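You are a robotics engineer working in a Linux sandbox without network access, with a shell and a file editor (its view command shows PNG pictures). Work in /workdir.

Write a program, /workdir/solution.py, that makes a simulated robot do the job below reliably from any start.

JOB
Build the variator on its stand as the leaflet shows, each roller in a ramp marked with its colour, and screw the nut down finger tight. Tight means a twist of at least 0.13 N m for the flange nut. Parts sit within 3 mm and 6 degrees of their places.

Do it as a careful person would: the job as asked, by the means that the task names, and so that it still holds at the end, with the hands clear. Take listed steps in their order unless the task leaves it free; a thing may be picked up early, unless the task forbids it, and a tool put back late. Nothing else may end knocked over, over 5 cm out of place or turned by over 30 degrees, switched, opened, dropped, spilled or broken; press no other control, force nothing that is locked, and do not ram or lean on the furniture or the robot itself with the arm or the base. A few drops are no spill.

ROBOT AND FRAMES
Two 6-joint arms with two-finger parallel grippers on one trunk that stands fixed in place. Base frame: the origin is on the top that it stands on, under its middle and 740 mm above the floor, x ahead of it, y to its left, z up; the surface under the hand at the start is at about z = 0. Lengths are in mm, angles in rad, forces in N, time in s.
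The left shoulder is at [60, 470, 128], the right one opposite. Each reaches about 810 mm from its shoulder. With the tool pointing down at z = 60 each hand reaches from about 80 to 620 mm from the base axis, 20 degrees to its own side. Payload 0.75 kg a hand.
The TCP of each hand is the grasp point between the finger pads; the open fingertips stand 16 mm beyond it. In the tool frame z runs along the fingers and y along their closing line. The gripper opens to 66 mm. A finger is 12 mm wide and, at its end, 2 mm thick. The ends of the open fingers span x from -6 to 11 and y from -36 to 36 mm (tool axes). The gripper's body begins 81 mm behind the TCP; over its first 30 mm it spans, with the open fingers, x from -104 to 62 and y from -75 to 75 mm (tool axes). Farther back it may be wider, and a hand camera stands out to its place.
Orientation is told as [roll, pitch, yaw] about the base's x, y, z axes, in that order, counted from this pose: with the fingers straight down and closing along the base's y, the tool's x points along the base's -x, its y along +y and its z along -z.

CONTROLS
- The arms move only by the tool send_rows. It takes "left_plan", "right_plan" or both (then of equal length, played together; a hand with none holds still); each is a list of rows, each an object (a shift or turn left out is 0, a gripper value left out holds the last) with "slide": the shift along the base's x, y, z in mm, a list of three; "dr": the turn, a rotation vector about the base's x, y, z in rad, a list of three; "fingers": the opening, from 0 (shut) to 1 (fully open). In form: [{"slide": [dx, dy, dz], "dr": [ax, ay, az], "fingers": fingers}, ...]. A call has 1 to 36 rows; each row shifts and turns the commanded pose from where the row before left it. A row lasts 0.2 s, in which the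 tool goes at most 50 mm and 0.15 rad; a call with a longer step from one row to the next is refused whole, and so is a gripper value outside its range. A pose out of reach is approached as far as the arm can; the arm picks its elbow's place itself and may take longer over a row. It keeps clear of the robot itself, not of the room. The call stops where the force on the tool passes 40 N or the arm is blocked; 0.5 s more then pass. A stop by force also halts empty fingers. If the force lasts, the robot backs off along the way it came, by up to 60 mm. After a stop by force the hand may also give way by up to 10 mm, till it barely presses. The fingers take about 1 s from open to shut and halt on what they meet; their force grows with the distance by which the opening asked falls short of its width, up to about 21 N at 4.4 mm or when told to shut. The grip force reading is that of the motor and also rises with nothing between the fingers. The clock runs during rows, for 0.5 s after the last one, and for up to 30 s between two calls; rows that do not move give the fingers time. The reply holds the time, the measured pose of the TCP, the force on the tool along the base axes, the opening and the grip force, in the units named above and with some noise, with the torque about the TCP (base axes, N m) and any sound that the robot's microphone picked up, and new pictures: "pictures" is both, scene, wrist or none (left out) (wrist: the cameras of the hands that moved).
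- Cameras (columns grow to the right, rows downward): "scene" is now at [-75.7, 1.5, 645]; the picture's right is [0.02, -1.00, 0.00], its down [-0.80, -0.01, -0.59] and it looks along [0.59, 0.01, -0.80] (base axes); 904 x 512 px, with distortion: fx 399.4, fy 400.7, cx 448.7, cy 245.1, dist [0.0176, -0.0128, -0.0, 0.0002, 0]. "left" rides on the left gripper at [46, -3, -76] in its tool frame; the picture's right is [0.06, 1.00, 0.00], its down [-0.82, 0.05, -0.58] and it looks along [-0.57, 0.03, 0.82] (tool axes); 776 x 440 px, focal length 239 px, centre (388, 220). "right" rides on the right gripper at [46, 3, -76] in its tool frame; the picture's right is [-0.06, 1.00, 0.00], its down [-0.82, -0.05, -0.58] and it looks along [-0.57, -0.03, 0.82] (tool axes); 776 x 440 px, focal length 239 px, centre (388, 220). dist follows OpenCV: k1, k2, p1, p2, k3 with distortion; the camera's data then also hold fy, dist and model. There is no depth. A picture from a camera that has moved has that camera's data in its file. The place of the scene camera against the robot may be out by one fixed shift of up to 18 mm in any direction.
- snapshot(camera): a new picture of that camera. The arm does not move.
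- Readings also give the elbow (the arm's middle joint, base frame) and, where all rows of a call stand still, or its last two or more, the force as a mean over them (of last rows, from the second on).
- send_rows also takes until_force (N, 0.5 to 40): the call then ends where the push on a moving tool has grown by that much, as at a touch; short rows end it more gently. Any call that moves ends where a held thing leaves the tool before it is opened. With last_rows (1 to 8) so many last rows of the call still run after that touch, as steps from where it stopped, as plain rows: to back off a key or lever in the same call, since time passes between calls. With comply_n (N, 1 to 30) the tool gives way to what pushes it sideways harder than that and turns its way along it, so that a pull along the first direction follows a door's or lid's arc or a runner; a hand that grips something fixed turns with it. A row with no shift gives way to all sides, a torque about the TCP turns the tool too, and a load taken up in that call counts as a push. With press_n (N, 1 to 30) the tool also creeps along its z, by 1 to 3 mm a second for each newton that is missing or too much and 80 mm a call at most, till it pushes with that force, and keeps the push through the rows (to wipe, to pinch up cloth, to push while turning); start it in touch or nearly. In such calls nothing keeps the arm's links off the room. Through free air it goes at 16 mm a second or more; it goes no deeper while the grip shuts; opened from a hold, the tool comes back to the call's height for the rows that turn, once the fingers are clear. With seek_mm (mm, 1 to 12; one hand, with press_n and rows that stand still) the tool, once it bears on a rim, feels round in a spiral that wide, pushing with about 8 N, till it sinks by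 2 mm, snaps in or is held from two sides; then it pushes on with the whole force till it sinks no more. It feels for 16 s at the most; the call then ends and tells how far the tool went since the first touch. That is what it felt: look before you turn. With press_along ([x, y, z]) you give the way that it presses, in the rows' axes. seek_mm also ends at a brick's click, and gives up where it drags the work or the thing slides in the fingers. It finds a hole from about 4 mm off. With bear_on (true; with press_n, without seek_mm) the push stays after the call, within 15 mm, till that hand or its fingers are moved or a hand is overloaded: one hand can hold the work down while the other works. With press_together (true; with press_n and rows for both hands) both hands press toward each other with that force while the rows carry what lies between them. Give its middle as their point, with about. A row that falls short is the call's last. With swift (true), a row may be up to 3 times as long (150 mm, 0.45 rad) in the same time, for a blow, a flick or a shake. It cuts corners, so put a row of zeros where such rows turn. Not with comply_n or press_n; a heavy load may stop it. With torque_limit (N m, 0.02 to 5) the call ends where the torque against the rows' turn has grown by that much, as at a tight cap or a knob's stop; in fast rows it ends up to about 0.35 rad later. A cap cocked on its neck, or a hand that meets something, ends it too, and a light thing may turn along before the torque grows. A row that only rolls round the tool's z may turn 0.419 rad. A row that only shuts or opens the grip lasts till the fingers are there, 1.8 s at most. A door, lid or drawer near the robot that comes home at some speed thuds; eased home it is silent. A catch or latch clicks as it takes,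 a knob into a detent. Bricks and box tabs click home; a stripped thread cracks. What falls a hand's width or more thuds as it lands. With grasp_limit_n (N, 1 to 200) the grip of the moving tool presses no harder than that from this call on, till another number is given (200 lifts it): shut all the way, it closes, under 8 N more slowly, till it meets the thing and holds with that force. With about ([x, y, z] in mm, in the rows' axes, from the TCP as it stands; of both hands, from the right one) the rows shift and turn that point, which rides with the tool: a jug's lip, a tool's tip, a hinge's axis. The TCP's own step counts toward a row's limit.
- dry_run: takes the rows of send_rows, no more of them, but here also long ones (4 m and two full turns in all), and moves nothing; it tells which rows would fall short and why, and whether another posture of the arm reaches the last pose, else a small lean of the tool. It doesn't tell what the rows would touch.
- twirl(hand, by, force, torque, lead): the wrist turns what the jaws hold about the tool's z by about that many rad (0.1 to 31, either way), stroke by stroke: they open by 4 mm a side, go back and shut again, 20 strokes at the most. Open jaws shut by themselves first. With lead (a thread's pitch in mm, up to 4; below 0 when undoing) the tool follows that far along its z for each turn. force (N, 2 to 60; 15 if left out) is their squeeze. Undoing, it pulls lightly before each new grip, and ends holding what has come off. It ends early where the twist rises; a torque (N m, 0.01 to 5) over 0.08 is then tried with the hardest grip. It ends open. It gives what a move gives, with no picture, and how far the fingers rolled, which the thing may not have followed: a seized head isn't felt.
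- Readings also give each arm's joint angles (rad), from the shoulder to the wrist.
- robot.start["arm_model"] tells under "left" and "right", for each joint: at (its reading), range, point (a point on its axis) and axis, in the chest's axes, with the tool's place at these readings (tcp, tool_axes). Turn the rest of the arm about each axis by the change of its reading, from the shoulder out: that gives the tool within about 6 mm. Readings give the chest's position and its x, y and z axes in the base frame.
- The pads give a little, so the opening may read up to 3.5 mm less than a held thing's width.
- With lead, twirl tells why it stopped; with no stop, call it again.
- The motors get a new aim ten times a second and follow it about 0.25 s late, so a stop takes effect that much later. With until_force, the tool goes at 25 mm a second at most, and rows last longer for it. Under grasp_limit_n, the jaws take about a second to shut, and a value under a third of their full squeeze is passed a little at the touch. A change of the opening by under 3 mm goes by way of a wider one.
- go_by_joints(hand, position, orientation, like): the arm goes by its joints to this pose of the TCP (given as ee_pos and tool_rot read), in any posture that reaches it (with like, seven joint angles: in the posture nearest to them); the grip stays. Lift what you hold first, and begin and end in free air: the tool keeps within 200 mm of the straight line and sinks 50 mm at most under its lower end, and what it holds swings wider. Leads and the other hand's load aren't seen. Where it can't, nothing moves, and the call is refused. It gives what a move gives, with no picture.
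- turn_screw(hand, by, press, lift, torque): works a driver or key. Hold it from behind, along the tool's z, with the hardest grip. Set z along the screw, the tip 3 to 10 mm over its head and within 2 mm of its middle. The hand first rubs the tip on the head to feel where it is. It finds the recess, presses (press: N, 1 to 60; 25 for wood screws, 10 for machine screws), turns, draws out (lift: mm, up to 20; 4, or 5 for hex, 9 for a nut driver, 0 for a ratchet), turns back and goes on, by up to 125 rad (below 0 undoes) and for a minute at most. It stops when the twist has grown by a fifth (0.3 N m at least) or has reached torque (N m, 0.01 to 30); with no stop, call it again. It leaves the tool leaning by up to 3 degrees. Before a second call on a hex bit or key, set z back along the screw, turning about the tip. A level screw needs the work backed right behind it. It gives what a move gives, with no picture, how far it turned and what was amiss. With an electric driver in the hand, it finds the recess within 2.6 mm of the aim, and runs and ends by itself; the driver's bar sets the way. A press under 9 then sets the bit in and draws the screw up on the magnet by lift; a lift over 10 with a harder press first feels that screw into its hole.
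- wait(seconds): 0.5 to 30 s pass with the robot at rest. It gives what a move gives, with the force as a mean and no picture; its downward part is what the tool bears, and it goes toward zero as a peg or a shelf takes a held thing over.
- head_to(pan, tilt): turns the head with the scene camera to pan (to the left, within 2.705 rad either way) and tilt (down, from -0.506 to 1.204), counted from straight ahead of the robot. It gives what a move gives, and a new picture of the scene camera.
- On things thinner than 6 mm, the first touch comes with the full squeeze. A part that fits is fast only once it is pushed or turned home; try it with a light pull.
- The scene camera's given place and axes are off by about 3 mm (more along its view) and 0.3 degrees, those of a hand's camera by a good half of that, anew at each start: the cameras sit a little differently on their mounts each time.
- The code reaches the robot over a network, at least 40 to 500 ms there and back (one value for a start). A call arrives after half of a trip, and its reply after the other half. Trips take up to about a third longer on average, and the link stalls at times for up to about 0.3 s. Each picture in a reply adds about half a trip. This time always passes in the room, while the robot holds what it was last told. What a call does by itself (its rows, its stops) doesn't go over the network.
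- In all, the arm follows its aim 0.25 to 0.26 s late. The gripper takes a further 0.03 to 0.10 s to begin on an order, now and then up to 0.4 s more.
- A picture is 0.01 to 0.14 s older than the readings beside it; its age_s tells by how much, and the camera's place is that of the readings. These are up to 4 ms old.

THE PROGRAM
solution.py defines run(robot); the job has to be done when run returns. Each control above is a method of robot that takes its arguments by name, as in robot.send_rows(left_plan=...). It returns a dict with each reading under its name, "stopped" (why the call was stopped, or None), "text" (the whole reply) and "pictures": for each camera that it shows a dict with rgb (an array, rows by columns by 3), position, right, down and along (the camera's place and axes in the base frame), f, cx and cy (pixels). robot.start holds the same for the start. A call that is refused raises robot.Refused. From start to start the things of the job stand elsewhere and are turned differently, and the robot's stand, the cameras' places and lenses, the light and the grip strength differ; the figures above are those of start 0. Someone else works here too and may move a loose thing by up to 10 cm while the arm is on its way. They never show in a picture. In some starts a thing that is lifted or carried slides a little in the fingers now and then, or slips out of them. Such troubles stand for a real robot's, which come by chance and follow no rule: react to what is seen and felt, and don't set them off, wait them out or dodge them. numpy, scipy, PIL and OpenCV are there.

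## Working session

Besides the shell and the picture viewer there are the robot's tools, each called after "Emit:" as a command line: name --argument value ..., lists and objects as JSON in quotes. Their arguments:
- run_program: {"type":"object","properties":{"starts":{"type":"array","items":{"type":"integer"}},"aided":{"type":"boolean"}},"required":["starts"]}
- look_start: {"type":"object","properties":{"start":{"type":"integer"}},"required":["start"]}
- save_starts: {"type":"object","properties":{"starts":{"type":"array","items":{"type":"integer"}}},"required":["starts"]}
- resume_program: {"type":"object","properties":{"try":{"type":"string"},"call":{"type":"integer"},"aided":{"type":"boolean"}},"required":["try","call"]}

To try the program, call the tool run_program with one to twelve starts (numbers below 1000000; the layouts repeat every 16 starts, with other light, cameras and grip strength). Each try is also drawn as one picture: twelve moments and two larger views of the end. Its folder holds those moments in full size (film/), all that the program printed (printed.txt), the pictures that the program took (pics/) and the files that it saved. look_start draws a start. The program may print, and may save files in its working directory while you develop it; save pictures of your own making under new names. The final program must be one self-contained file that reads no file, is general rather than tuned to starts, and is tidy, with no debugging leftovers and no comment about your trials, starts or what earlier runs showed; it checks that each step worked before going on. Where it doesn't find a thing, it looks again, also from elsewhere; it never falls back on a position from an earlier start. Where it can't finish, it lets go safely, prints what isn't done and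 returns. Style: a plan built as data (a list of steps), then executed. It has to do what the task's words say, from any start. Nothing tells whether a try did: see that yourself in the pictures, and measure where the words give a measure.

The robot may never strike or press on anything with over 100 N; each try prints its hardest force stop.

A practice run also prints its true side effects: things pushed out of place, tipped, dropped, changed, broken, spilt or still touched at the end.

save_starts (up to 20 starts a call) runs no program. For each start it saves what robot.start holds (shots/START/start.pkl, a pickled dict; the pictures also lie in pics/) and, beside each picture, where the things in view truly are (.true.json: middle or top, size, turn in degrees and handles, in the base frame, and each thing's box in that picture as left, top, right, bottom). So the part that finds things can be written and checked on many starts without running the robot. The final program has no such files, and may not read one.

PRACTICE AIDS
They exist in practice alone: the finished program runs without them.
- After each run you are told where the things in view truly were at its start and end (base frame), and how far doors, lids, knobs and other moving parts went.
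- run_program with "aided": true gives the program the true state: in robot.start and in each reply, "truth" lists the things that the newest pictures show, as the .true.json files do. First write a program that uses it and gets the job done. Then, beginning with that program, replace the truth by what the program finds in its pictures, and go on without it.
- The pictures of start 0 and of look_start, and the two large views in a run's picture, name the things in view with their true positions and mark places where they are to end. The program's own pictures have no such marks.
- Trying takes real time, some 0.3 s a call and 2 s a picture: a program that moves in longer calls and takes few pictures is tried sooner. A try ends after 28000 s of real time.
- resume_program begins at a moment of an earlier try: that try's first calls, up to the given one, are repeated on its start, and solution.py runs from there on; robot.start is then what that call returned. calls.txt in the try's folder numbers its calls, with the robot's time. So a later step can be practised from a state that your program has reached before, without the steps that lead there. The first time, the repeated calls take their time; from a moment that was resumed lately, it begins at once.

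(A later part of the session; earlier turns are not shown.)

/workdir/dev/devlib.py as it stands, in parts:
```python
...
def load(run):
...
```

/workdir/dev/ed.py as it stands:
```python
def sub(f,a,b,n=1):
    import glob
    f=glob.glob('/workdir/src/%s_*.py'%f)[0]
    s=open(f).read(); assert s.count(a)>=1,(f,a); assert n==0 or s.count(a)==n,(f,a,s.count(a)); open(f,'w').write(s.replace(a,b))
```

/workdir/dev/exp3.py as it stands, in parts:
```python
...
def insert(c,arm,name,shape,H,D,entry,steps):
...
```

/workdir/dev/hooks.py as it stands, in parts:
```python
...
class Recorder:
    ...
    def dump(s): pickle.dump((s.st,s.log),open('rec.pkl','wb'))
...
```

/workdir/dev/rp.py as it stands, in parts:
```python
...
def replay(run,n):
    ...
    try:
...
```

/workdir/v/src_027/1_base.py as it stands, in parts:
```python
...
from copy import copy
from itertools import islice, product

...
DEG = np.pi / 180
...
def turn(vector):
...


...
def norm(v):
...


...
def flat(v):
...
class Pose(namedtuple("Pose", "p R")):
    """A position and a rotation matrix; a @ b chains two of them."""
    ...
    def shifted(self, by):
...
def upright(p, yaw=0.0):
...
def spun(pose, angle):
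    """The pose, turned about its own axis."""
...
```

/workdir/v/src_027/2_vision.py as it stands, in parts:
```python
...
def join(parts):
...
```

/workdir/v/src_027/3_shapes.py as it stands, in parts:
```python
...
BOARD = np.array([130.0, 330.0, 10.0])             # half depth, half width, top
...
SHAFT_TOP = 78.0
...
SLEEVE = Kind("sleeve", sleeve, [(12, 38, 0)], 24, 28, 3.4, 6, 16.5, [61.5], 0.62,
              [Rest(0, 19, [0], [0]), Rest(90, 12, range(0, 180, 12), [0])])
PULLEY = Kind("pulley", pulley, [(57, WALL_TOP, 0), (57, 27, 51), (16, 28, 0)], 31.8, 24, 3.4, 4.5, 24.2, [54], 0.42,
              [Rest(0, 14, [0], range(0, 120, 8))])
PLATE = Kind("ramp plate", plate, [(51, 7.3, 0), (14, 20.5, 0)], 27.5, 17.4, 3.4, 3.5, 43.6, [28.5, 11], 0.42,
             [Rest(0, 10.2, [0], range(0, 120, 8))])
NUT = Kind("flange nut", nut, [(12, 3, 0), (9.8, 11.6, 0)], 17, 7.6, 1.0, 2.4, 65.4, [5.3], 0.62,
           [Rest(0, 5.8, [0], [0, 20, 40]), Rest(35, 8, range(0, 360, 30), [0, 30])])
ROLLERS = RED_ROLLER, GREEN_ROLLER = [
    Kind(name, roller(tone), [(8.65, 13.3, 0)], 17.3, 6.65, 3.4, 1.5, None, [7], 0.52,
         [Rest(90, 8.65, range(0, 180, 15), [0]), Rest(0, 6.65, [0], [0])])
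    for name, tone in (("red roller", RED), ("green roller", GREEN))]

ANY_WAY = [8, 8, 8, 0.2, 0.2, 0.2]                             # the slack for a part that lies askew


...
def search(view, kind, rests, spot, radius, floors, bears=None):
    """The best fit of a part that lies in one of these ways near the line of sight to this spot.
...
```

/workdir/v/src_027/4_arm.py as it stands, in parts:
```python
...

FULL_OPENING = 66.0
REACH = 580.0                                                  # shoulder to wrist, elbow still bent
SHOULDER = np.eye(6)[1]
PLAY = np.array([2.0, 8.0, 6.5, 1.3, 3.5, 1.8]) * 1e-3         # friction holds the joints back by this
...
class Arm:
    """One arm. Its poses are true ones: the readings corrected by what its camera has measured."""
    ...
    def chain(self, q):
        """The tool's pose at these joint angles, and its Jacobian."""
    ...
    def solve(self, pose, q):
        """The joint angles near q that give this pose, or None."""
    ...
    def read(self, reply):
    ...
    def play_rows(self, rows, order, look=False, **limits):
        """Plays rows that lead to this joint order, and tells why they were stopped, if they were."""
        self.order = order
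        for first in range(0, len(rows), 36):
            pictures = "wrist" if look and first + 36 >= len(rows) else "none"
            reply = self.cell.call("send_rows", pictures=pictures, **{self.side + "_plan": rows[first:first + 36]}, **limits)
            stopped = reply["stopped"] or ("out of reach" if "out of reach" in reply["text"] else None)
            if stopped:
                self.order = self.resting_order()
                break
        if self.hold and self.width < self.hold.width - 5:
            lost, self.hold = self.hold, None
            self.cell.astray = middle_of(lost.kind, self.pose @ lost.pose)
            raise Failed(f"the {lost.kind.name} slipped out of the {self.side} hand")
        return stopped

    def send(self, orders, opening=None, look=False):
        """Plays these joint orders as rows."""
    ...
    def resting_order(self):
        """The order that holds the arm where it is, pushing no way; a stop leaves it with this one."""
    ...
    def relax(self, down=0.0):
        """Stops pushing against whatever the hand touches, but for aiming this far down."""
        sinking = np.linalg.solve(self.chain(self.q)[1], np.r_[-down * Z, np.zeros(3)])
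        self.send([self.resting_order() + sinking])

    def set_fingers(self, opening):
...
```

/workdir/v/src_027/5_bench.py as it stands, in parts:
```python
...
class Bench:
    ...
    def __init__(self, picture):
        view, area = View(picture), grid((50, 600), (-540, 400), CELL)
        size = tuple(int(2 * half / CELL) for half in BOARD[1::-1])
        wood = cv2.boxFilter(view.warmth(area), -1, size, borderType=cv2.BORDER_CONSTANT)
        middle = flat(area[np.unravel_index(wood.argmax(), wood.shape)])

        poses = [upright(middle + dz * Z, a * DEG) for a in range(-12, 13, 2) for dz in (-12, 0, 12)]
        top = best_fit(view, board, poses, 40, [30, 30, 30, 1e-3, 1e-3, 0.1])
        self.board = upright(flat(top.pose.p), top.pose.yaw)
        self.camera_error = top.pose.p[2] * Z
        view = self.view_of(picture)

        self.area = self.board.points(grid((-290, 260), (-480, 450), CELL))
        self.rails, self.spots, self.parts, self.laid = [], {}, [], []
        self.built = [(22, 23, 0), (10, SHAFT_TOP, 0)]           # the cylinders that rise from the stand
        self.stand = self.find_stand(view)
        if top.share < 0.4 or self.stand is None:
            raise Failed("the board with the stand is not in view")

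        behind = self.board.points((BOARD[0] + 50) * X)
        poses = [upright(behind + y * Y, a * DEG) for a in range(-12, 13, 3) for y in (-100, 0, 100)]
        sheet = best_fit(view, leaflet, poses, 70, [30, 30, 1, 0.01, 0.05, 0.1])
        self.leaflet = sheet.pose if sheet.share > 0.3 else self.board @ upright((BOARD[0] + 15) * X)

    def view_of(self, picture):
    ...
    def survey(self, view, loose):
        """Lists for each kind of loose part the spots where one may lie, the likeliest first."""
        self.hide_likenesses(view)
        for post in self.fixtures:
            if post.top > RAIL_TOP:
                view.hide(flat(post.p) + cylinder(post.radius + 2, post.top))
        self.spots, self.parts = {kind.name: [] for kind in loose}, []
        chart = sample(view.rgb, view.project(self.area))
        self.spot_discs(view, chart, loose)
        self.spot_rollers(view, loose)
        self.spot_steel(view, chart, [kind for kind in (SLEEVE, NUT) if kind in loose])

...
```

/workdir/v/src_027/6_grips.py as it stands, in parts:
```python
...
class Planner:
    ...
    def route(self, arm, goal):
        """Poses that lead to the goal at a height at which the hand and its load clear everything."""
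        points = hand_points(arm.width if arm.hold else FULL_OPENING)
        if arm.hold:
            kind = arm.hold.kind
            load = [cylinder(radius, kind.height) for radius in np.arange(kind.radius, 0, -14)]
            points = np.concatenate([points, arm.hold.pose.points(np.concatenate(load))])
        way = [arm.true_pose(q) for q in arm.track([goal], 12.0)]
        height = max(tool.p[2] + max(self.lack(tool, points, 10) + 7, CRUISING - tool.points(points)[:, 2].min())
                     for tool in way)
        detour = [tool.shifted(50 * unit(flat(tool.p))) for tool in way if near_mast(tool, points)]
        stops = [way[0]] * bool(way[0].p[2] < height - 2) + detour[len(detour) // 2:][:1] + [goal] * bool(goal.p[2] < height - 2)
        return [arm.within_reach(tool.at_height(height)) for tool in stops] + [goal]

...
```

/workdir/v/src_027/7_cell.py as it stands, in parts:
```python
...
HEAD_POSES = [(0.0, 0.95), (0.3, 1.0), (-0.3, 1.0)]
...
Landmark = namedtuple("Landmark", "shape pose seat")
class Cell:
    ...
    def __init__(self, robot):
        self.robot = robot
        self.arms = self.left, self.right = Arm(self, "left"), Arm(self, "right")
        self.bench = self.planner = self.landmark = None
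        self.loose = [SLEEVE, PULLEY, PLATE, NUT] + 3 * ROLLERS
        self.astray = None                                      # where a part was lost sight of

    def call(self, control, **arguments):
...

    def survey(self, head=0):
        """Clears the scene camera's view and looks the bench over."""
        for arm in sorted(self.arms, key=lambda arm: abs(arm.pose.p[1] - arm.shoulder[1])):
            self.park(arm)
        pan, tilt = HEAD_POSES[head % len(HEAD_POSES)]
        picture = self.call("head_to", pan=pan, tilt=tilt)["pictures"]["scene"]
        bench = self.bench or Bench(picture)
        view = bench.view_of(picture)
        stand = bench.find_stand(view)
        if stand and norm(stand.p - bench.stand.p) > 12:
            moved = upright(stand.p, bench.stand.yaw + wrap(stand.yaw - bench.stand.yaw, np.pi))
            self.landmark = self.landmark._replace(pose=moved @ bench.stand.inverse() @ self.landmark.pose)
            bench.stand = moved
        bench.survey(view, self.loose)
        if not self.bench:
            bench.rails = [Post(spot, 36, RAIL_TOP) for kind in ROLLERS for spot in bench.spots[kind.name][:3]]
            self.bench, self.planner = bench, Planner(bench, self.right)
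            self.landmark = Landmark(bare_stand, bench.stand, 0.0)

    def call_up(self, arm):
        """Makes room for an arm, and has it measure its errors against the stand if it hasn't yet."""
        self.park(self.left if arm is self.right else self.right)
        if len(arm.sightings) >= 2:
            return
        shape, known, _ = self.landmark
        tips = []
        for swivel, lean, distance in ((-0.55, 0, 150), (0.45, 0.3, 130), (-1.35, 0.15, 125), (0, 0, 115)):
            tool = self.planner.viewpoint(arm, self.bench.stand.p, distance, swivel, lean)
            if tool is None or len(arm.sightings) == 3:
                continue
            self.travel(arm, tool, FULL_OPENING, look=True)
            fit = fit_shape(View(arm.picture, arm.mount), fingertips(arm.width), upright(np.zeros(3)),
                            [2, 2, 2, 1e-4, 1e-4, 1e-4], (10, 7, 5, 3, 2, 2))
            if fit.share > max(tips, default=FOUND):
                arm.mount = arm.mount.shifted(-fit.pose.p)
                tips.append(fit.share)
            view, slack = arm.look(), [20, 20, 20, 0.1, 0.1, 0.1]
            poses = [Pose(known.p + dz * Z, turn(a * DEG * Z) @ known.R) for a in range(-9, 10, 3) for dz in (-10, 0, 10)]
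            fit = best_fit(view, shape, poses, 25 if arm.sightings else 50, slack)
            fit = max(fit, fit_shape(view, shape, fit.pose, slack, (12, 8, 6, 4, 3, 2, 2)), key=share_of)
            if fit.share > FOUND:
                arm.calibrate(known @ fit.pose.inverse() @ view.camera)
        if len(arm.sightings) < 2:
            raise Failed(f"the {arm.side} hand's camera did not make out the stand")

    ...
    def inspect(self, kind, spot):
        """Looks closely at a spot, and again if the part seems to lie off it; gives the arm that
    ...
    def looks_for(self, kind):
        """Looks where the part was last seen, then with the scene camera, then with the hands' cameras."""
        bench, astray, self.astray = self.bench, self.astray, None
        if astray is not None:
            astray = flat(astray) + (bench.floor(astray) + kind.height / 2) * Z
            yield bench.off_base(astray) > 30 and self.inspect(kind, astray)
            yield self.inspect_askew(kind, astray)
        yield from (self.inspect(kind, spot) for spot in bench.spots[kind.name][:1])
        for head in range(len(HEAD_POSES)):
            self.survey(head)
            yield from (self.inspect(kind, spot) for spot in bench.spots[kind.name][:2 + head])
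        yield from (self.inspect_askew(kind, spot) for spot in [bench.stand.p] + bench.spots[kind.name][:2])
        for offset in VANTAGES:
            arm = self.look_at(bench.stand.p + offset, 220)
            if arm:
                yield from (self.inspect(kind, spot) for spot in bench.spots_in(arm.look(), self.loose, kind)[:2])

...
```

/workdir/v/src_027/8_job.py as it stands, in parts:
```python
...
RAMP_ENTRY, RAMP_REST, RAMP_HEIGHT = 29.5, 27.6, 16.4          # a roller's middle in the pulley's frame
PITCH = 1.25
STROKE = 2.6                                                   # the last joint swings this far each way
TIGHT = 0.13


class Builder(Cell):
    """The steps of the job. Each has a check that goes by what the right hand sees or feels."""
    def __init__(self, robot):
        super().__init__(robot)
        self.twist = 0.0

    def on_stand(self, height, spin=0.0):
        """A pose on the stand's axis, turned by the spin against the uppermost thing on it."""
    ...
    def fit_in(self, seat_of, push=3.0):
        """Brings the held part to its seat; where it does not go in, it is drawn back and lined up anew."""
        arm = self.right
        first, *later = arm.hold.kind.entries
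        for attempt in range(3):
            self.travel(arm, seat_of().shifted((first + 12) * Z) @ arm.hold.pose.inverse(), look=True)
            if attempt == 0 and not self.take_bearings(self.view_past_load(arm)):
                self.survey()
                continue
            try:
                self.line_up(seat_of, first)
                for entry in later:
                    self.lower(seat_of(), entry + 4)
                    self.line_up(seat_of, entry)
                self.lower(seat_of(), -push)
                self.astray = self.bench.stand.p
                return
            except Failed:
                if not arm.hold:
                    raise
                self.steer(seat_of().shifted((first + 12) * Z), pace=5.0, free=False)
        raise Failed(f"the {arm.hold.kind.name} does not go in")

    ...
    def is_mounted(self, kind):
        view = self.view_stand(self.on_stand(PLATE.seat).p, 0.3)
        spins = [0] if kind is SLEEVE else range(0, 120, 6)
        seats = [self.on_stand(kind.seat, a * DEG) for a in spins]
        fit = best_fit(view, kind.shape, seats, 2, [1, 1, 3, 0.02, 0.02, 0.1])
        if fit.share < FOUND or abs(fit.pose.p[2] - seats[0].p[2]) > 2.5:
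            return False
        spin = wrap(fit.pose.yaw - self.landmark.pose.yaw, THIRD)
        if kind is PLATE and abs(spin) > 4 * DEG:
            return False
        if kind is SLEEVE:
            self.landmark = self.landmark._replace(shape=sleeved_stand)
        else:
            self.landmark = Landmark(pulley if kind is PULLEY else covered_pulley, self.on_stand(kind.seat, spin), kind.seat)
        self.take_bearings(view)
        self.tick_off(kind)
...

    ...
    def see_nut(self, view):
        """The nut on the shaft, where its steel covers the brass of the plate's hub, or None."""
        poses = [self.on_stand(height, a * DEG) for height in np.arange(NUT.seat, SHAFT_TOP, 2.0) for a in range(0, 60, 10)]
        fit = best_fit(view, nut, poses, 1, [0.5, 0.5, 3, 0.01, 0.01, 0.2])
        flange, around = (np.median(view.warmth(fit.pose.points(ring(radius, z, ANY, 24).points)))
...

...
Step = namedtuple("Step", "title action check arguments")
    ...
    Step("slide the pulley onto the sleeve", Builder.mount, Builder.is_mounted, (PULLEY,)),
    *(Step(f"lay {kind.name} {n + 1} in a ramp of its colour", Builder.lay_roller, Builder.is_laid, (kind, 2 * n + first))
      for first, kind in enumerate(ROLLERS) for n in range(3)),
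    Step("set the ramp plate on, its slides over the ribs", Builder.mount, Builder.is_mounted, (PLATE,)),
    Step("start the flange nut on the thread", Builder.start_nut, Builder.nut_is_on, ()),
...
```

View /workdir/start0/pics/000_scene.png

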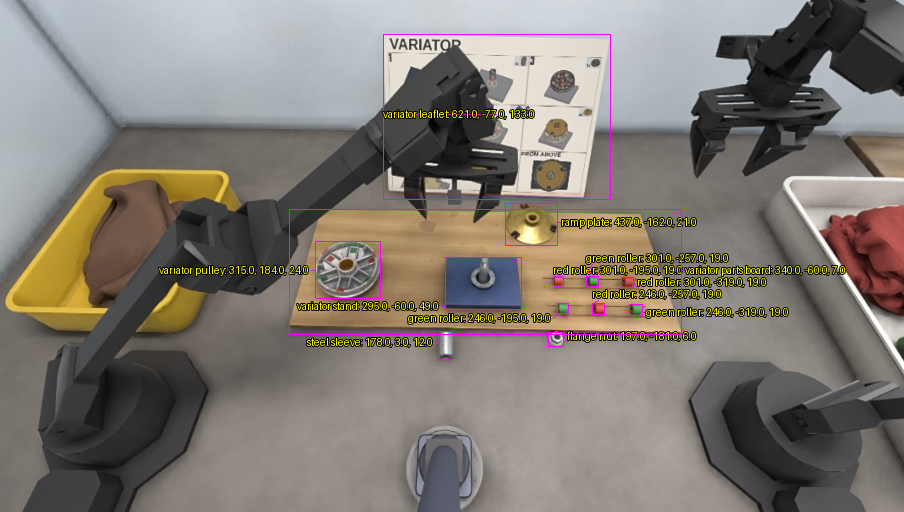

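```bash
cd /workdir; cat > /tmp/t.py <<'EOF'
import pickle,glob,sys,re,numpy as np
np.set_printoptions(precision=1,suppress=True,linewidth=200)
d=glob.glob('runs/'+sys.argv[1]+'*')[0]
st,log=pickle.load(open(d+'/rec.pkl','rb'))
n0=[int(l.split()[1]) for l in open(d+'/out.txt') if re.match(r'\s*\d+\s+\d+  tighten_nut',l)][0]
rad=np.array([235,410,0.]);rad/=np.linalg.norm(rad); tan=np.cross([0,0,1],rad); B=np.array([rad,tan,[0,0,1]])
p0=None
for i,(n,a,r) in list(enumerate(log))[n0:n0+int(sys.argv[2])]:
    if 'right_ee_pos' not in r: continue
    p=B@np.array(r['right_ee_pos']); 
    if p0 is None: p0=p*[1,1,0]
    rows=a.get('right_plan',[]); s=sum((np.array(x.get('slide',[0,0,0]),float) for x in rows),np.zeros(3)); dr=sum((np.array(x.get('dr',[0,0,0]),float) for x in rows),np.zeros(3))
    tr=[t['centre'][:2] for t in r.get('truth') or [] if t['name']=='variator stand']
    print(i+1,len(rows),'sl',B@s,'dz%.2f'%dr[2],'w%.0f'%r['right_width'],'p',p-p0,'F',B@np.array(r['right_wrist_force']),'T',(B@np.array(r['right_wrist_torque'])*10),tr)
EOF
python /tmp/t.py 027_start126 60
```

```text
305 28 sl [  0.1   1.2 -14.1] dz3.10 w32 p [  0.    0.  119.5] F [-2.3 -0.   2.7] T [0.2 2.4 0. ] []
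306 3 sl [0. 0. 0.] dz1.15 w32 p [  0.2  -0.9 118.9] F [-4.2 -0.5  2.1] T [-0.7  2.2 -0.1] []
307 5 sl [ -0.1  -1.2 -15.1] dz-0.12 w32 p [  1.5  -1.1 105.4] F [3.2 0.2 4.1] T [-0.5  2.3  0.9] []
308 3 sl [-0.4  0.1 16.5] dz0.00 w32 p [  1.1  -0.9 104.7] F [13.1 -0.6 -1. ] T [-0.5 -0.1  0. ] []
309 3 sl [-0.7 -0.1 -0.4] dz-0.00 w32 p [  0.7  -0.  102.9] F [17.9 -0.3  0.6] T [-1.2  2.3  0.1] []
310 3 sl [-1.9 -0.6  0.8] dz0.00 w32 p [ -0.7  -1.  103.5] F [15.7  1.2 -1.1] T [-0.8 -2.3  0.3] []
311 1 sl [0. 0. 0.] dz0.00 w16 p [ -1.2  -0.2 103.5] F [13.1  0.5  0.2] T [-0.5  2.1  0.3] []
312 1 sl [  2.1   1.5 -12.1] dz0.00 w16 p [ -1.2  -0.2 103.3] F [ 5.9 -0.4  7.5] T [0.6 4.2 0.3] []
313 15 sl [0. 0. 0.] dz-2.00 w16 p [ -0.   -0.6 103.1] F [ 9.8 -0.8  7.6] T [-0.1  3.   0.5] []
314 15 sl [0. 0. 0.] dz-2.00 w16 p [ -0.8  -1.3 102.6] F [-1.  -1.4  1.7] T [ 0.4 -3.  -0.1] []
315 9 sl [0. 0. 0.] dz-1.23 w16 p [ -1.2  -0.7 102.3] F [-6.2 -0.6  0.2] T [-0.6 -2.9  0.2] []
316 1 sl [-0.1 -0.4  3.8] dz0.00 w16 p [ -1.2  -0.6 102.3] F [ 4.5 -0.4 -0.7] T [2.4 2.7 0.6] []
317 1 sl [0. 0. 0.] dz0.00 w30 p [ -1.2  -0.6 102.4] F [-2.2  0.4 -2.9] T [ 0.9 -1.4  0. ] []
318 14 sl [0. 0. 0.] dz5.35 w30 p [ -1.2  -1.3 104.1] F [ 0.9 -0.3  0.2] T [ 0.6  2.1 -0.1] []
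319 3 sl [ 1.9 -0.7 -6.9] dz-0.06 w30 p [ -0.5  -1.4 103.5] F [-16.5  -0.1  -3.4] T [-0.5 -2.5  0.3] []
320 3 sl [-1.8  0.6 -4.7] dz0.01 w30 p [  0.8   0.  102.9] F [0.4 0.7 4.2] T [-0.6  2.7  0.4] []
321 3 sl [ 0.1 -0.4 16.9] dz0.00 w30 p [  1.1  -0.5 102.6] F [17.  -0.5  0.8] T [-0.5  2.5  0.3] []
322 3 sl [-2.2  1.4 -0.4] dz-0.00 w30 p [ -0.5  -0.3 102.3] F [12.2 -0.2 -1. ] T [ 0.2 -2.2  0. ] []
323 1 sl [0. 0. 0.] dz0.00 w16 p [ -1.   -0.1 102.3] F [13.4  0.3 -0.4] T [1.1 1.5 0.1] []
324 1 sl [  2.1  -0.2 -10.6] dz0.00 w16 p [ -1.1  -0.2 102.2] F [ 9.7 -0.3 10.2] T [ 0.3  3.6 -0.3] []
325 15 sl [0. 0. 0.] dz-2.00 w16 p [ -0.1  -0.2 101.8] F [5.8 0.3 2.2] T [-2.2  1.2  0.6] []
326 15 sl [0. 0. 0.] dz-2.00 w16 p [ -0.4  -1.1 101.4] F [10.4 -0.8  8.4] T [0.4 3.2 0.6] []
327 10 sl [0. 0. 0.] dz-1.30 w16 p [ -0.9  -0.9 101. ] F [ 0.2 -0.7  3.4] T [0.1 2.2 0. ] []
328 1 sl [ 0.  -0.7  3.7] dz0.00 w16 p [ -0.9  -0.8 100.9] F [10.3 -0.4  6.4] T [2.1 4.6 0.4] []
329 1 sl [0. 0. 0.] dz0.00 w30 p [ -0.3  -0.9 101. ] F [ 1.  -0.7 -2.3] T [ 0.7 -1.   0.1] []
330 14 sl [0. 0. 0.] dz5.34 w30 p [  0.2  -1.2 104.5] F [ 9.5 -0.9  2.9] T [0.1 2.4 0.1] []
331 3 sl [ 2.  -0.8 -6. ] dz-0.13 w30 p [ -0.2  -1.2 102.6] F [-16.4   0.2  -2.7] T [ 0.3 -2.5  0.1] []
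332 1 sl [0. 0. 0.] dz0.00 w16 p [  0.3  -0.9 102.3] F [-9.1  0.6 -0.8] T [-0.3 -1.8 -0.1] []
333 1 sl [-0.7  0.8  2.3] dz0.00 w16 p [  0.3  -0.9 102.2] F [10.1  0.4 10.7] T [0.7 3.4 0.7] []
334 15 sl [0. 0. 0.] dz-2.00 w16 p [ -0.8  -0.7 102. ] F [-6.1 -0.8  0.3] T [-1.7 -2.   0.9] []
335 15 sl [0. 0. 0.] dz-2.00 w16 p [ -0.2  -0.3 101.5] F [ 6.4 -0.6 10.8] T [0.5 4.6 0.2] []
336 9 sl [0. 0. 0.] dz-1.21 w16 p [  0.4  -0.5 101.1] F [ 7.  -0.1  6.4] T [2.  3.3 0.3] []
337 1 sl [0.1 0.5 3.8] dz0.00 w16 p [  0.2  -0.4 101.1] F [12.  -0.4  5.6] T [1.7 4.  0.1] []
338 1 sl [0. 0. 0.] dz0.00 w30 p [ 1.4 -0.1 99.9] F [12.6 -0.   1.6] T [-0.8  2.3  0.3] []
339 14 sl [0. 0. 0.] dz5.34 w30 p [  1.8  -0.5 105.5] F [ 8.8 -0.8  3.4] T [0.  1.5 0.3] []
340 3 sl [ 0.5 -0.9 -7.6] dz-0.13 w30 p [ -0.7  -0.2 101.1] F [-16.6  -0.4  -2.7] T [-0.5 -2.3  0.2] []
341 3 sl [ 0.6 -0.3 -0.5] dz0.00 w30 p [  0.4  -0.  100.1] F [-16.   -0.3  -3.3] T [-0.8 -2.5  0.6] []
342 1 sl [0. 0. 0.] dz0.00 w16 p [  0.4  -0.5 100.2] F [-12.4   1.1   0.4] T [-1.5 -1.9 -0.3] []
343 1 sl [-0.9  1.   4.1] dz0.00 w16 p [  0.3  -0.4 100.1] F [11.1  0.7  9.1] T [ 0.5  3.4 -0.1] []
344 15 sl [0. 0. 0.] dz-2.00 w16 p [  0.2  -0.6 100. ] F [-5.5 -0.6 -1.5] T [-1.7 -2.8  0.2] []
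345 15 sl [0. 0. 0.] dz-2.00 w16 p [ 0.4 -0.6 99.5] F [ 8.9 -0.4  8.5] T [-1.3  4.3  0.9] []
346 9 sl [0. 0. 0.] dz-1.23 w16 p [ 0.6 -0.5 99.1] F [ 9.9 -0.9  8.8] T [0.5 3.5 0.1] []
347 1 sl [0.2 0.1 2. ] dz0.00 w16 p [ 0.6 -0.5 99.1] F [10.6 -0.2  6. ] T [-0.9  4.1  0.4] []
348 1 sl [0. 0. 0.] dz0.00 w30 p [ 1.5 -0.4 95.8] F [13.1 -0.9  0.8] T [-0.8  2.6  0.2] []
349 14 sl [0. 0. 0.] dz5.33 w30 p [  2.3  -1.1 101. ] F [10.3  0.1  2.8] T [-0.1  2.4 -0.2] []
350 3 sl [ 1.  -1.1 -6.1] dz0.00 w30 p [  0.2  -2.1 100.4] F [-17.5  -0.1  -1.9] T [ 0.9 -2.5 -0.4] []
351 3 sl [ 0.6  0.9 -0.4] dz0.01 w30 p [ 1.3 -0.8 99.6] F [-16.    0.   -2.4] T [-0.8 -2.6  0.3] []
352 1 sl [0. 0. 0.] dz0.00 w16 p [ 0.8 -0.8 99.8] F [-15.2  -0.9   0. ] T [-0.7 -2.4 -0.3] []
353 1 sl [-1.2  0.   4.1] dz-0.00 w16 p [ 0.9 -0.8 99.8] F [ 5.4 -0.5  6.2] T [0.5 3.1 0.3] []
354 15 sl [0. 0. 0.] dz-2.00 w16 p [ 0.5 -0.9 99.4] F [-6.5  1.   0.3] T [-1.7 -2.5  0.2] []
355 15 sl [0. 0. 0.] dz-2.00 w16 p [ 0.7 -0.3 98.9] F [ 8.2 -0.   9.2] T [-1.2  4.3  1. ] []
356 10 sl [0. 0. 0.] dz-1.35 w16 p [ 0.9 -0.3 98.5] F [-1.1 -0.7  0.1] T [2.  2.5 0. ] []
357 1 sl [0.  0.5 1.8] dz0.00 w16 p [ 0.7 -0.3 98.4] F [11.8 -1.2  8.6] T [ 0.8  3.6 -0.2] []
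358 1 sl [0. 0. 0.] dz0.00 w30 p [ 2.6 -0.3 98.2] F [11.2 -0.6  1.9] T [-0.6  2.5  0. ] []
359 14 sl [0. 0. 0.] dz5.34 w30 p [  2.9  -0.6 101.1] F [10.1 -0.9  2.8] T [0.6 2.1 0.2] []
360 4 sl [ 1.1 -0.9 -7.1] dz-0.21 w30 p [ 1.1 -0.2 98.9] F [-16.    0.3  -2.5] T [-0.3 -2.6 -0.3] []
361 1 sl [0. 0. 0.] dz0.00 w16 p [ 1.5 -1.1 98.8] F [-5.8 -0.1  3. ] T [-0.5 -0.7  0.2] []
362 1 sl [-0.3  0.   4.3] dz-0.00 w16 p [ 1.5 -1.  98.7] F [ 2.1 -1.3  3.3] T [0.9 3.1 0.2] []
363 29 sl [0. 0. 0.] dz-2.00 w16 p [ 0.1 -1.  98.5] F [-5.3 -0.   1.1] T [-2.  -1.   0.4] []
364 29 sl [0. 0. 0.] dz-2.00 w16 p [ 1.5  0.3 98. ] F [ 7.3 -0.4 10.5] T [1.5 4.6 0.4] []
```

```bash
cd /workdir; cat dev/rp.py
```

```text
# offline replay: b=replay('023_start43',11) runs the current code on the recorded replies, and stops at the first call after them
import sys,time; sys.path.insert(0,'/workdir/dev')
from devlib import *
import devlib
class Done(BaseException): pass
class Tape:
    Refused=KeyError
    def __init__(s,run,n):
        st,log=pickle.load(open(glob.glob('/workdir/runs/'+run+'*')[0]+'/rec.pkl','rb')); s.start=s.unpack(st); s.log=log; s.n=n; s.i=0
    def unpack(s,r):
        r=dict(r); r['pictures']={k:{**p,'rgb':cv2.imread(p['rgb'])[...,::-1].copy()} for k,p in r['pictures'].items()}; return r
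    def __getattr__(s,name):
        def f(**a):
            if s.i>=s.n or s.log[s.i][0]!=name: raise Done((s.i,name))
            s.i+=1; return s.unpack(s.log[s.i-1][2])
        return f
def replay(run,n):
    b=Builder(Tape(run,n))
    try:
        for st in PLAN: carry_out(b,st)
    except Done as e: print('stopped at',e)
    return b
```

```bash
cd /workdir; cat > /tmp/t.py <<'EOF'
import sys; sys.path.insert(0,'dev')
from rp import *
import devlib
np.set_printoptions(precision=1)
D=[]
old=Arm.play_rows
def pr(s,rows,order,look=False,**l):
    r=old(s,rows,order,look,**l); T=s.cell.robot; rep=T.log[T.i-1][2]
    if s.side=='right':
        tool,J=s.chain(s.q); F=np.array(rep['right_wrist_force']); M=np.array(rep['right_wrist_torque'])
        Jw=J.copy(); Jw[:3]=J[:3]+np.cross(J[3:].T,-s.hand_length*tool.axis).T
        lever=norm(flat(tool.p-s.shoulder))
        D.append((T.i,s.order-s.q,s.usual.copy(),J[:3].T@F/1000+J[3:].T@M,Jw[:3].T@F/1000+J[3:].T@M,lever,s.width,s.q.copy()))
    return r
Arm.play_rows=pr
b=replay(sys.argv[1],1000)
pickle.dump(D,open('/tmp/D_%s.pkl'%sys.argv[1],'wb'))
for d in D[-75:-40]: print(d[0],'w%.0f'%d[6],d[1]*1000,d[2]*1000,d[4]*10)
E=np.array([d[1] for d in D]); 
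for k in (3,4):
  T=np.array([d[k] for d in D]); L=np.array([d[5] for d in D])
  for j in range(6):
    A=np.c_[E[:,j],np.ones(len(E)),L-470]; c,*_=np.linalg.lstsq(A,T[:,j],rcond=None); print(k,j,'%.1f %.3f %.5f'%tuple(c),'res %.3f sd %.3f'%(np.std(A@c-T[:,j]),np.std(T[:,j])))
EOF
python /tmp/t.py 027_start126
```

```text
313 w16 [  2.3 -13.4   2.7  -5.8 -14.3  12.3] [-0.7  7.3 -4.7 -0.5 -8.8  2.6] [ -2.4 -15.6 -26.2  -0.3   3.1  -0.4]
314 w16 [ 1.7 -7.6 -8.2 -1.5 -3.9  8.4] [-0.7  7.3 -4.7 -0.5 -8.8  2.6] [ -6.8 -12.8  -7.2   0.4  -3.   -0. ]
315 w16 [-3.1 -8.8 -7.1  7.5 -6.8 -0.6] [-0.7  7.3 -4.7 -0.5 -8.8  2.6] [ -3.  -14.6   1.2  -0.5  -2.9  -0.3]
316 w16 [ -3.3 -18.5  -4.5   5.1  -8.7  -4.4] [-0.7  7.3 -4.7 -0.5 -8.8  2.6] [-1.1 13.9  1.5  2.1  2.8 -0.5]
317 w30 [ -4.1 -17.9  -5.1   7.   -7.9  -6.7] [-0.7  7.3 -4.7 -0.5 -8.8  2.6] [ 1.6  8.4  8.6  0.9 -1.4 -0. ]
318 w30 [ -2.8 -18.    0.9   8.  -16.3 -16.2] [-0.7  7.3 -4.7 -0.5 -8.8  2.6] [-1.5  2.7  0.9  0.6  2.1  0.2]
319 w30 [ -7.5   0.3  -7.2  16.5 -12.7  -9.4] [-0.7  7.3 -4.7 -0.5 -8.8  2.6] [ -1.3 -15.3  19.2  -0.6  -2.5  -0.3]
320 w30 [ -8.   -0.8   8.8  13.4 -18.9 -16.7] [-1.2  7.4 -4.3  1.1 -9.6  1.1] [  3.7 -16.5  -9.9  -0.7   2.6  -0.3]
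321 w30 [ -5.9 -37.1   8.8   8.5 -14.7  -7.1] [ -1.9   7.3  -3.5   2.7 -10.4  -0.9] [ -0.6  28.3 -12.2  -0.6   2.5  -0.2]
322 w30 [ -1.  -37.3   8.9   2.3 -12.    1.3] [ -2.2   7.3  -2.6   3.6 -10.7  -1.9] [ 0.3 23.7 -8.1  0.2 -2.2 -0.1]
323 w16 [ -4.5 -36.6   8.    9.9 -13.1  -4.9] [ -2.4   7.3  -1.9   3.8 -11.3  -2. ] [ 2.5 26.7 -7.1  1.   1.6 -0.1]
324 w16 [ -2.8 -13.    5.8   5.1 -23.   -3.1] [ -2.4   7.3  -1.9   3.8 -11.3  -2. ] [ -1.3 -27.7 -33.1   0.3   3.6   0.4]
325 w16 [ -1.3 -13.2   4.9   1.8 -17.4   9.7] [ -2.4   7.3  -1.9   3.8 -11.3  -2. ] [ 2.6  0.8 -9.5 -2.3  1.1 -0.5]
326 w16 [ 2.9 -9.8 -2.2 -4.2 -9.6  9.3] [ -2.4   7.3  -1.9   3.8 -11.3  -2. ] [ -2.4 -18.3 -29.    0.1   3.2  -0.4]
327 w16 [-1.  -7.7 -6.8  4.  -5.6  4.4] [ -2.4   7.3  -1.9   3.8 -11.3  -2. ] [ -3.3 -13.4  -7.8   0.1   2.2   0.1]
328 w16 [ -3.5 -16.4  -5.8   5.9  -6.4  -7.5] [ -2.4   7.3  -1.9   3.8 -11.3  -2. ] [ -1.   -7.7 -21.8   1.9   4.6  -0.2]
329 w30 [ -3.6 -16.1  -6.    6.6  -3.   -7.7] [ -2.4   7.3  -1.9   3.8 -11.3  -2. ] [-3.1 11.5  4.9  0.7 -1.  -0.1]
330 w30 [ -4.  -14.6   3.8  10.  -13.7 -22.1] [ -2.4   7.3  -1.9   3.8 -11.3  -2. ] [ -3.4   5.5 -13.    0.1   2.4  -0. ]
331 w30 [-7.6  2.2 -9.3 14.2 -9.9 -8.3] [ -2.4   7.3  -1.9   3.8 -11.3  -2. ] [ -0.1 -18.2  17.2   0.3  -2.5  -0.2]
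332 w16 [-7.6  1.1 -8.5 12.6 -8.3 -7.9] [ -2.7   7.5  -2.    4.8 -11.5  -2.9] [  1.9 -13.8   7.1  -0.3  -1.8   0.1]
333 w16 [ -3.2 -11.2   3.2   5.9 -19.6  -2.9] [ -2.7   7.5  -2.    4.8 -11.5  -2.9] [  3.3 -29.4 -35.2   0.5   3.4  -0.6]
334 w16 [  0.  -11.7   3.   -2.7 -25.1  13.6] [ -2.7   7.5  -2.    4.8 -11.5  -2.9] [ -3.1 -14.1   1.6  -1.9  -2.   -1. ]
335 w16 [  2.   -5.6  -8.6 -10.2  -7.   11.6] [ -2.7   7.5  -2.    4.8 -11.5  -2.9] [ -2.2 -35.1 -31.5   0.3   4.7   0. ]
336 w16 [ -4.3  -4.2 -12.    5.9   0.9  -0.1] [ -2.7   7.5  -2.    4.8 -11.5  -2.9] [  0.1 -14.6 -20.5   1.8   3.4  -0.2]
337 w16 [ -4.  -13.5 -10.    7.7  -1.8  -8.7] [ -2.7   7.5  -2.    4.8 -11.5  -2.9] [ -1.1  -1.5 -21.4   1.6   4.    0. ]
338 w30 [ -4.  -13.7 -13.9   5.9   9.2  -7.9] [ -2.7   7.5  -2.    4.8 -11.5  -2.9] [  0.8  16.4 -12.1  -0.8   2.3  -0.2]
339 w30 [ -7.8 -11.2   1.6  17.4 -10.1 -25.5] [ -2.7   7.5  -2.    4.8 -11.5  -2.9] [ -3.3   1.2 -14.7  -0.    1.5  -0.3]
340 w30 [-12.1   6.4 -15.8  22.   -2.9  -8.1] [ -2.7   7.5  -2.    4.8 -11.5  -2.9] [ -2.5 -18.2  18.   -0.5  -2.3  -0.2]
341 w30 [-12.2   2.  -10.3  20.   -7.6 -13.6] [ -3.5   8.2  -2.8   6.4 -11.   -3.6] [ -1.9 -14.3  18.9  -0.8  -2.5  -0.7]
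342 w16 [-9.5  1.6 -9.4 15.7 -8.8 -8. ] [ -4.4   8.5  -3.1   8.2 -10.8  -4.7] [  3.8 -25.1   6.1  -1.3  -1.9   0.2]
343 w16 [ -6.2 -12.4  -1.1  12.2 -14.4  -7.6] [ -4.4   8.5  -3.1   8.2 -10.8  -4.7] [  4.1 -20.6 -31.3   0.4   3.4   0.2]
344 w16 [ -0.7 -18.2   7.5  -0.1 -26.8  11. ] [ -4.4   8.5  -3.1   8.2 -10.8  -4.7] [-3.3 -5.2  5.5 -1.7 -2.9 -0.3]
345 w16 [  4.3  -9.2  -9.1 -13.1  -4.5  14.7] [ -4.4   8.5  -3.1   8.2 -10.8  -4.7] [ -0.1 -20.6 -27.1  -1.6   4.3  -0.6]
346 w16 [ -3.   -4.9 -17.    4.1   7.5   2.6] [ -4.4   8.5  -3.1   8.2 -10.8  -4.7] [ -3.1 -20.9 -29.7   0.4   3.5   0.1]
347 w16 [ -4.5 -15.7  -5.8   8.4  -7.3 -10.7] [ -4.4   8.5  -3.1   8.2 -10.8  -4.7] [  0.6  -6.  -21.5  -1.    4.1  -0.2]
3 0 -19.0 -0.062 -0.00053 res 0.311 sd 0.322
3 1 -62.7 -1.116 -0.00489 res 1.852 sd 2.129
3 2 -145.9 -2.460 -0.00260 res 2.498 sd 2.898
3 3 -2.3 0.003 -0.00014 res 0.135 sd 0.136
3 4 1.4 -0.312 -0.00101 res 1.607 sd 1.609
3 5 -2.1 -0.009 -0.00006 res 0.042 sd 0.047
4 0 -17.3 -0.040 -0.00046 res 0.304 sd 0.312
4 1 -111.5 -1.137 -0.00788 res 1.040 sd 2.135
4 2 -81.9 -1.352 -0.00060 res 1.278 sd 1.522
4 3 0.3 -0.002 0.00002 res 0.079 sd 0.079
4 4 -3.6 0.081 -0.00003 res 0.236 sd 0.239
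4 5 -2.1 -0.008 -0.00006 res 0.042 sd 0.047
```

```bash
cd /workdir; cat > /tmp/t.py <<'EOF'
import glob,re,numpy as np
for d in sorted(glob.glob('runs/02[2-7]_*')):
    last=None; ev=[]; fault=False
    for l in open(d+'/out.txt'):
        if re.search(r' pick ',l): last=None; fault=False
        if 'FAULT' in l: fault=True
        m=re.search(r'^\s*(\d+).*#(\d+) ([a-z ]+) fit\[([^\]]*)\]<t(\d+) y(-?\d+)> sh([\d.]+)',l)
        if m:
            p=np.array(m.group(4).split(),float)
            if np.linalg.norm(p)<70 and float(m.group(7))>0.55:
                if last is not None and np.linalg.norm(p-last[0])>2.2: ev.append('%s@%s:%s/%d'%(m.group(3).split()[-1],m.group(1),(p-last[0]).round(0).astype(int).tolist(),int(m.group(6))-last[1]))
                last=p,int(m.group(6))
        m=re.search(r'^\s*(\d+)\s+\d+    FAILED the (.*) slipped',l)
        if m and not fault: ev.append('SLIP %s@%s'%(m.group(2),m.group(1)))
    if ev: print(d[5:],' '.join(ev))
EOF
python /tmp/t.py; ls -d runs/02[2-7]_* | wc -l
```

```text
022_start34 roller@1065:[4, 0, 10]/0
023_start35 shape@81:[-3, 0, -38]/-60 pulley@148:[2, 0, 0]/-2
024_start106 nut@539:[1, 0, 2]/0
024_start43 plate@440:[0, 0, 4]/-1
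025_start119 SLIP sleeve@48
025_start120 SLIP pulley@108 plate@410:[0, 0, 4]/3
026_start114 SLIP pulley@234
026_start120 pulley@107:[0, 0, 8]/2
027_start121 pulley@197:[0, 0, 4]/2 SLIP ramp plate@475
027_start122 SLIP ramp plate@394
027_start123 roller@304:[-1, 1, 3]/0
027_start128 sleeve@74:[-1, 0, 2]/0
58
```

```bash
cd /workdir; cat > /tmp/e.py <<'EOF'
import sys; sys.path.insert(0,'dev')
from ed import sub
sub(4,'''        """Stops pushing against whatever the hand touches, but for aiming this far down."""
        sinking = np.linalg.solve(self.chain(self.q)[1], np.r_[-down * Z, np.zeros(3)])
        self.send([self.resting_order() + sinking])
''','''        """Stops pushing against whatever the hand touches, but for aiming this far down. The wrist
        takes no part in that, as it would push sideways."""
        sinking = np.linalg.solve(self.chain(self.q)[1], np.r_[-down * Z, np.zeros(3)])
        self.send([self.resting_order() + np.r_[sinking[:3], np.zeros(3)]])
''')
sub(1,"from itertools import islice, product","from itertools import cycle, islice, product")
sub(7,"def survey(self, head=0):","def survey(self, head=HEAD_POSES[0]):")
sub(7,"        pan, tilt = HEAD_POSES[head % len(HEAD_POSES)]\n","        pan, tilt = head\n")
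sub(7,'''        for head in range(len(HEAD_POSES)):
            self.survey(head)
            yield from (self.inspect(kind, spot) for spot in bench.spots[kind.name][:2 + head])
''','''        for count, head in enumerate(HEAD_POSES, 2):
            self.survey(head)
            yield from (self.inspect(kind, spot) for spot in bench.spots[kind.name][:count])
''')
sub(8,'''        self.twist = 0.0

''','''        self.first_looks = cycle(HEAD_POSES)
        self.twist = 0.0

''')
sub(8,'''        self.survey()
        self.call_up(self.right)
''','''        self.survey(next(self.first_looks))
        self.call_up(self.right)
''')
sub(3,'''
ANY_WAY = ''','''KINDS = [SLEEVE, PULLEY, PLATE, NUT] + ROLLERS

ANY_WAY = ''')
sub(5,"{kind.name: [] for kind in loose}","{kind.name: [] for kind in KINDS}")
sub(7,"self.loose = [SLEEVE, PULLEY, PLATE, NUT] + 3 * ROLLERS","self.loose = KINDS + 2 * ROLLERS")
sub(5,'''        self.leaflet = sheet.pose if sheet.share > 0.3 else self.board @ upright((BOARD[0] + 15) * X)
''','''        keep_off = self.board @ upright((BOARD[0] + 15) * X)      # all behind the board, if the sheet isn't made out
        self.leaflet = sheet.pose if sheet.share > 0.3 else keep_off
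''')
EOF
python /tmp/e.py; cat src/*.py > /tmp/all.py; awk 'length>120{print FILENAME": "FNR": "length}' src/*.py; python -m pyflakes /tmp/all.py 2>&1 | head; python - <<'EOF'
import re,ast
s=open('/tmp/all.py').read(); t=ast.parse(s)
names=set()
for n in ast.walk(t):
    if isinstance(n,(ast.FunctionDef,ast.ClassDef)): names.add(n.name)
    if isinstance(n,ast.Name) and isinstance(n.ctx,ast.Store): names.add(n.id)
    if isinstance(n,ast.Attribute) and isinstance(n.ctx,ast.Store): names.add(n.attr)
    if isinstance(n,ast.alias): names.add(n.asname or n.name)
print([n for n in names if len(re.findall(r'\b'+re.escape(n)+r'\b',s))<2])
for f in ast.walk(t):
    if isinstance(f,ast.FunctionDef):
        used={n.id for n in ast.walk(f) if isinstance(n,ast.Name) and isinstance(n.ctx,ast.Load)}
        st={n.id for n in ast.walk(f) if isinstance(n,ast.Name) and isinstance(n.ctx,ast.Store)}|{a.arg for a in f.args.args}
        u=st-used-{'_','self'}
        if u: print(f.name,u)
EOF
```

```text
src/4_arm.py: 164: 125
src/6_grips.py: 98: 129
src/7_cell.py: 79: 122
src/8_job.py: 156: 125
src/8_job.py: 205: 124
src/8_job.py: 328: 122
python3.13: No module named pyflakes
['PITCH', '__matmul__', 'GREEN_ROLLER']
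board {'eye'}
leaflet {'eye'}
shape {'eye'}
```

```bash
cd /workdir; cat > /tmp/e.py <<'EOF'
import sys; sys.path.insert(0,'dev')
from ed import sub
sub(4,'''            pictures = "wrist" if look and first + 36 >= len(rows) else "none"
            reply = self.cell.call("send_rows", pictures=pictures, **{self.side + "_plan": rows[first:first + 36]}, **limits)
''','''            plan = {self.side + "_plan": rows[first:first + MOST_ROWS]}
            pictures = "wrist" if look and first + MOST_ROWS >= len(rows) else "none"
            reply = self.cell.call("send_rows", pictures=pictures, **plan, **limits)
''')
sub(4,"range(0, len(rows), 36)","range(0, len(rows), MOST_ROWS)")
sub(4,"FULL_OPENING = 66.0\n","FULL_OPENING = 66.0\nMOST_ROWS = 36                                                 # in one call\n")
sub(6,'''        stops = [way[0]] * bool(way[0].p[2] < height - 2) + detour[len(detour) // 2:][:1] + [goal] * bool(goal.p[2] < height - 2)
''','''        rise, descent = ([tool] if tool.p[2] < height - 2 else [] for tool in (way[0], goal))
        stops = rise + detour[len(detour) // 2:][:1] + descent
''')
sub(7,'''            poses = [Pose(known.p + dz * Z, turn(a * DEG * Z) @ known.R) for a in range(-9, 10, 3) for dz in (-10, 0, 10)]
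''','''            poses = [spun(known, a * DEG).shifted(dz * Z) for a in range(-9, 10, 3) for dz in (-10, 0, 10)]
''')
sub(8,'''            self.landmark = Landmark(pulley if kind is PULLEY else covered_pulley, self.on_stand(kind.seat, spin), kind.seat)
''','''            shape = pulley if kind is PULLEY else covered_pulley
            self.landmark = Landmark(shape, self.on_stand(kind.seat, spin), kind.seat)
''')
sub(8,'''        poses = [self.on_stand(height, a * DEG) for height in np.arange(NUT.seat, SHAFT_TOP, 2.0) for a in range(0, 60, 10)]
''','''        heights = np.arange(NUT.seat, SHAFT_TOP, 2.0)
        poses = [self.on_stand(height, a * DEG) for height in heights for a in range(0, 60, 10)]
''')
sub(8,'''    *(Step(f"lay {kind.name} {n + 1} in a ramp of its colour", Builder.lay_roller, Builder.is_laid, (kind, 2 * n + first))
      for first, kind in enumerate(ROLLERS) for n in range(3)),
''','''    Step("lay the first red roller in a red ramp", Builder.lay_roller, Builder.is_laid, (RED_ROLLER, 0)),
    Step("lay the second red roller in a red ramp", Builder.lay_roller, Builder.is_laid, (RED_ROLLER, 2)),
    Step("lay the third red roller in a red ramp", Builder.lay_roller, Builder.is_laid, (RED_ROLLER, 4)),
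    Step("lay the first green roller in a green ramp", Builder.lay_roller, Builder.is_laid, (GREEN_ROLLER, 1)),
    Step("lay the second green roller in a green ramp", Builder.lay_roller, Builder.is_laid, (GREEN_ROLLER, 3)),
    Step("lay the third green roller in a green ramp", Builder.lay_roller, Builder.is_laid, (GREEN_ROLLER, 5)),
''')
sub(8,"PITCH = 1.25\n","")
sub(8,"TIGHT = 0.13\n","TIGHT = 0.13                                                   # N m\n")
EOF
python /tmp/e.py; awk 'length>120{print FILENAME": "FNR": "length}' src/*.py; sh dev/build.sh; cat > /tmp/t.py <<'EOF'
import sys; sys.path.insert(0,'dev')
from rp import *
b=replay('027_start121',300); print(b.loose and [k.name for k in b.loose])
EOF
python /tmp/t.py; grep -n "known" src/7_cell.py | cut -c1-140
```

```text
1968 solution.py
slide the sleeve onto the shaft: the sleeve is no longer where it was seen
slide the sleeve onto the shaft: the sleeve is no longer where it was seen
set the ramp plate on, its slides over the ribs: the ramp plate slipped out of the right hand
set the ramp plate on, its slides over the ribs: the ramp plate is no longer where it was seen
stopped at (300, 'send_rows')
[]
66:        shape, known, _ = self.landmark
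79:            poses = [spun(known, a * DEG).shifted(dz * Z) for a in range(-9, 10, 3) for dz in (-10, 0, 10)]
83:                arm.calibrate(known @ fit.pose.inverse() @ view.camera)
```

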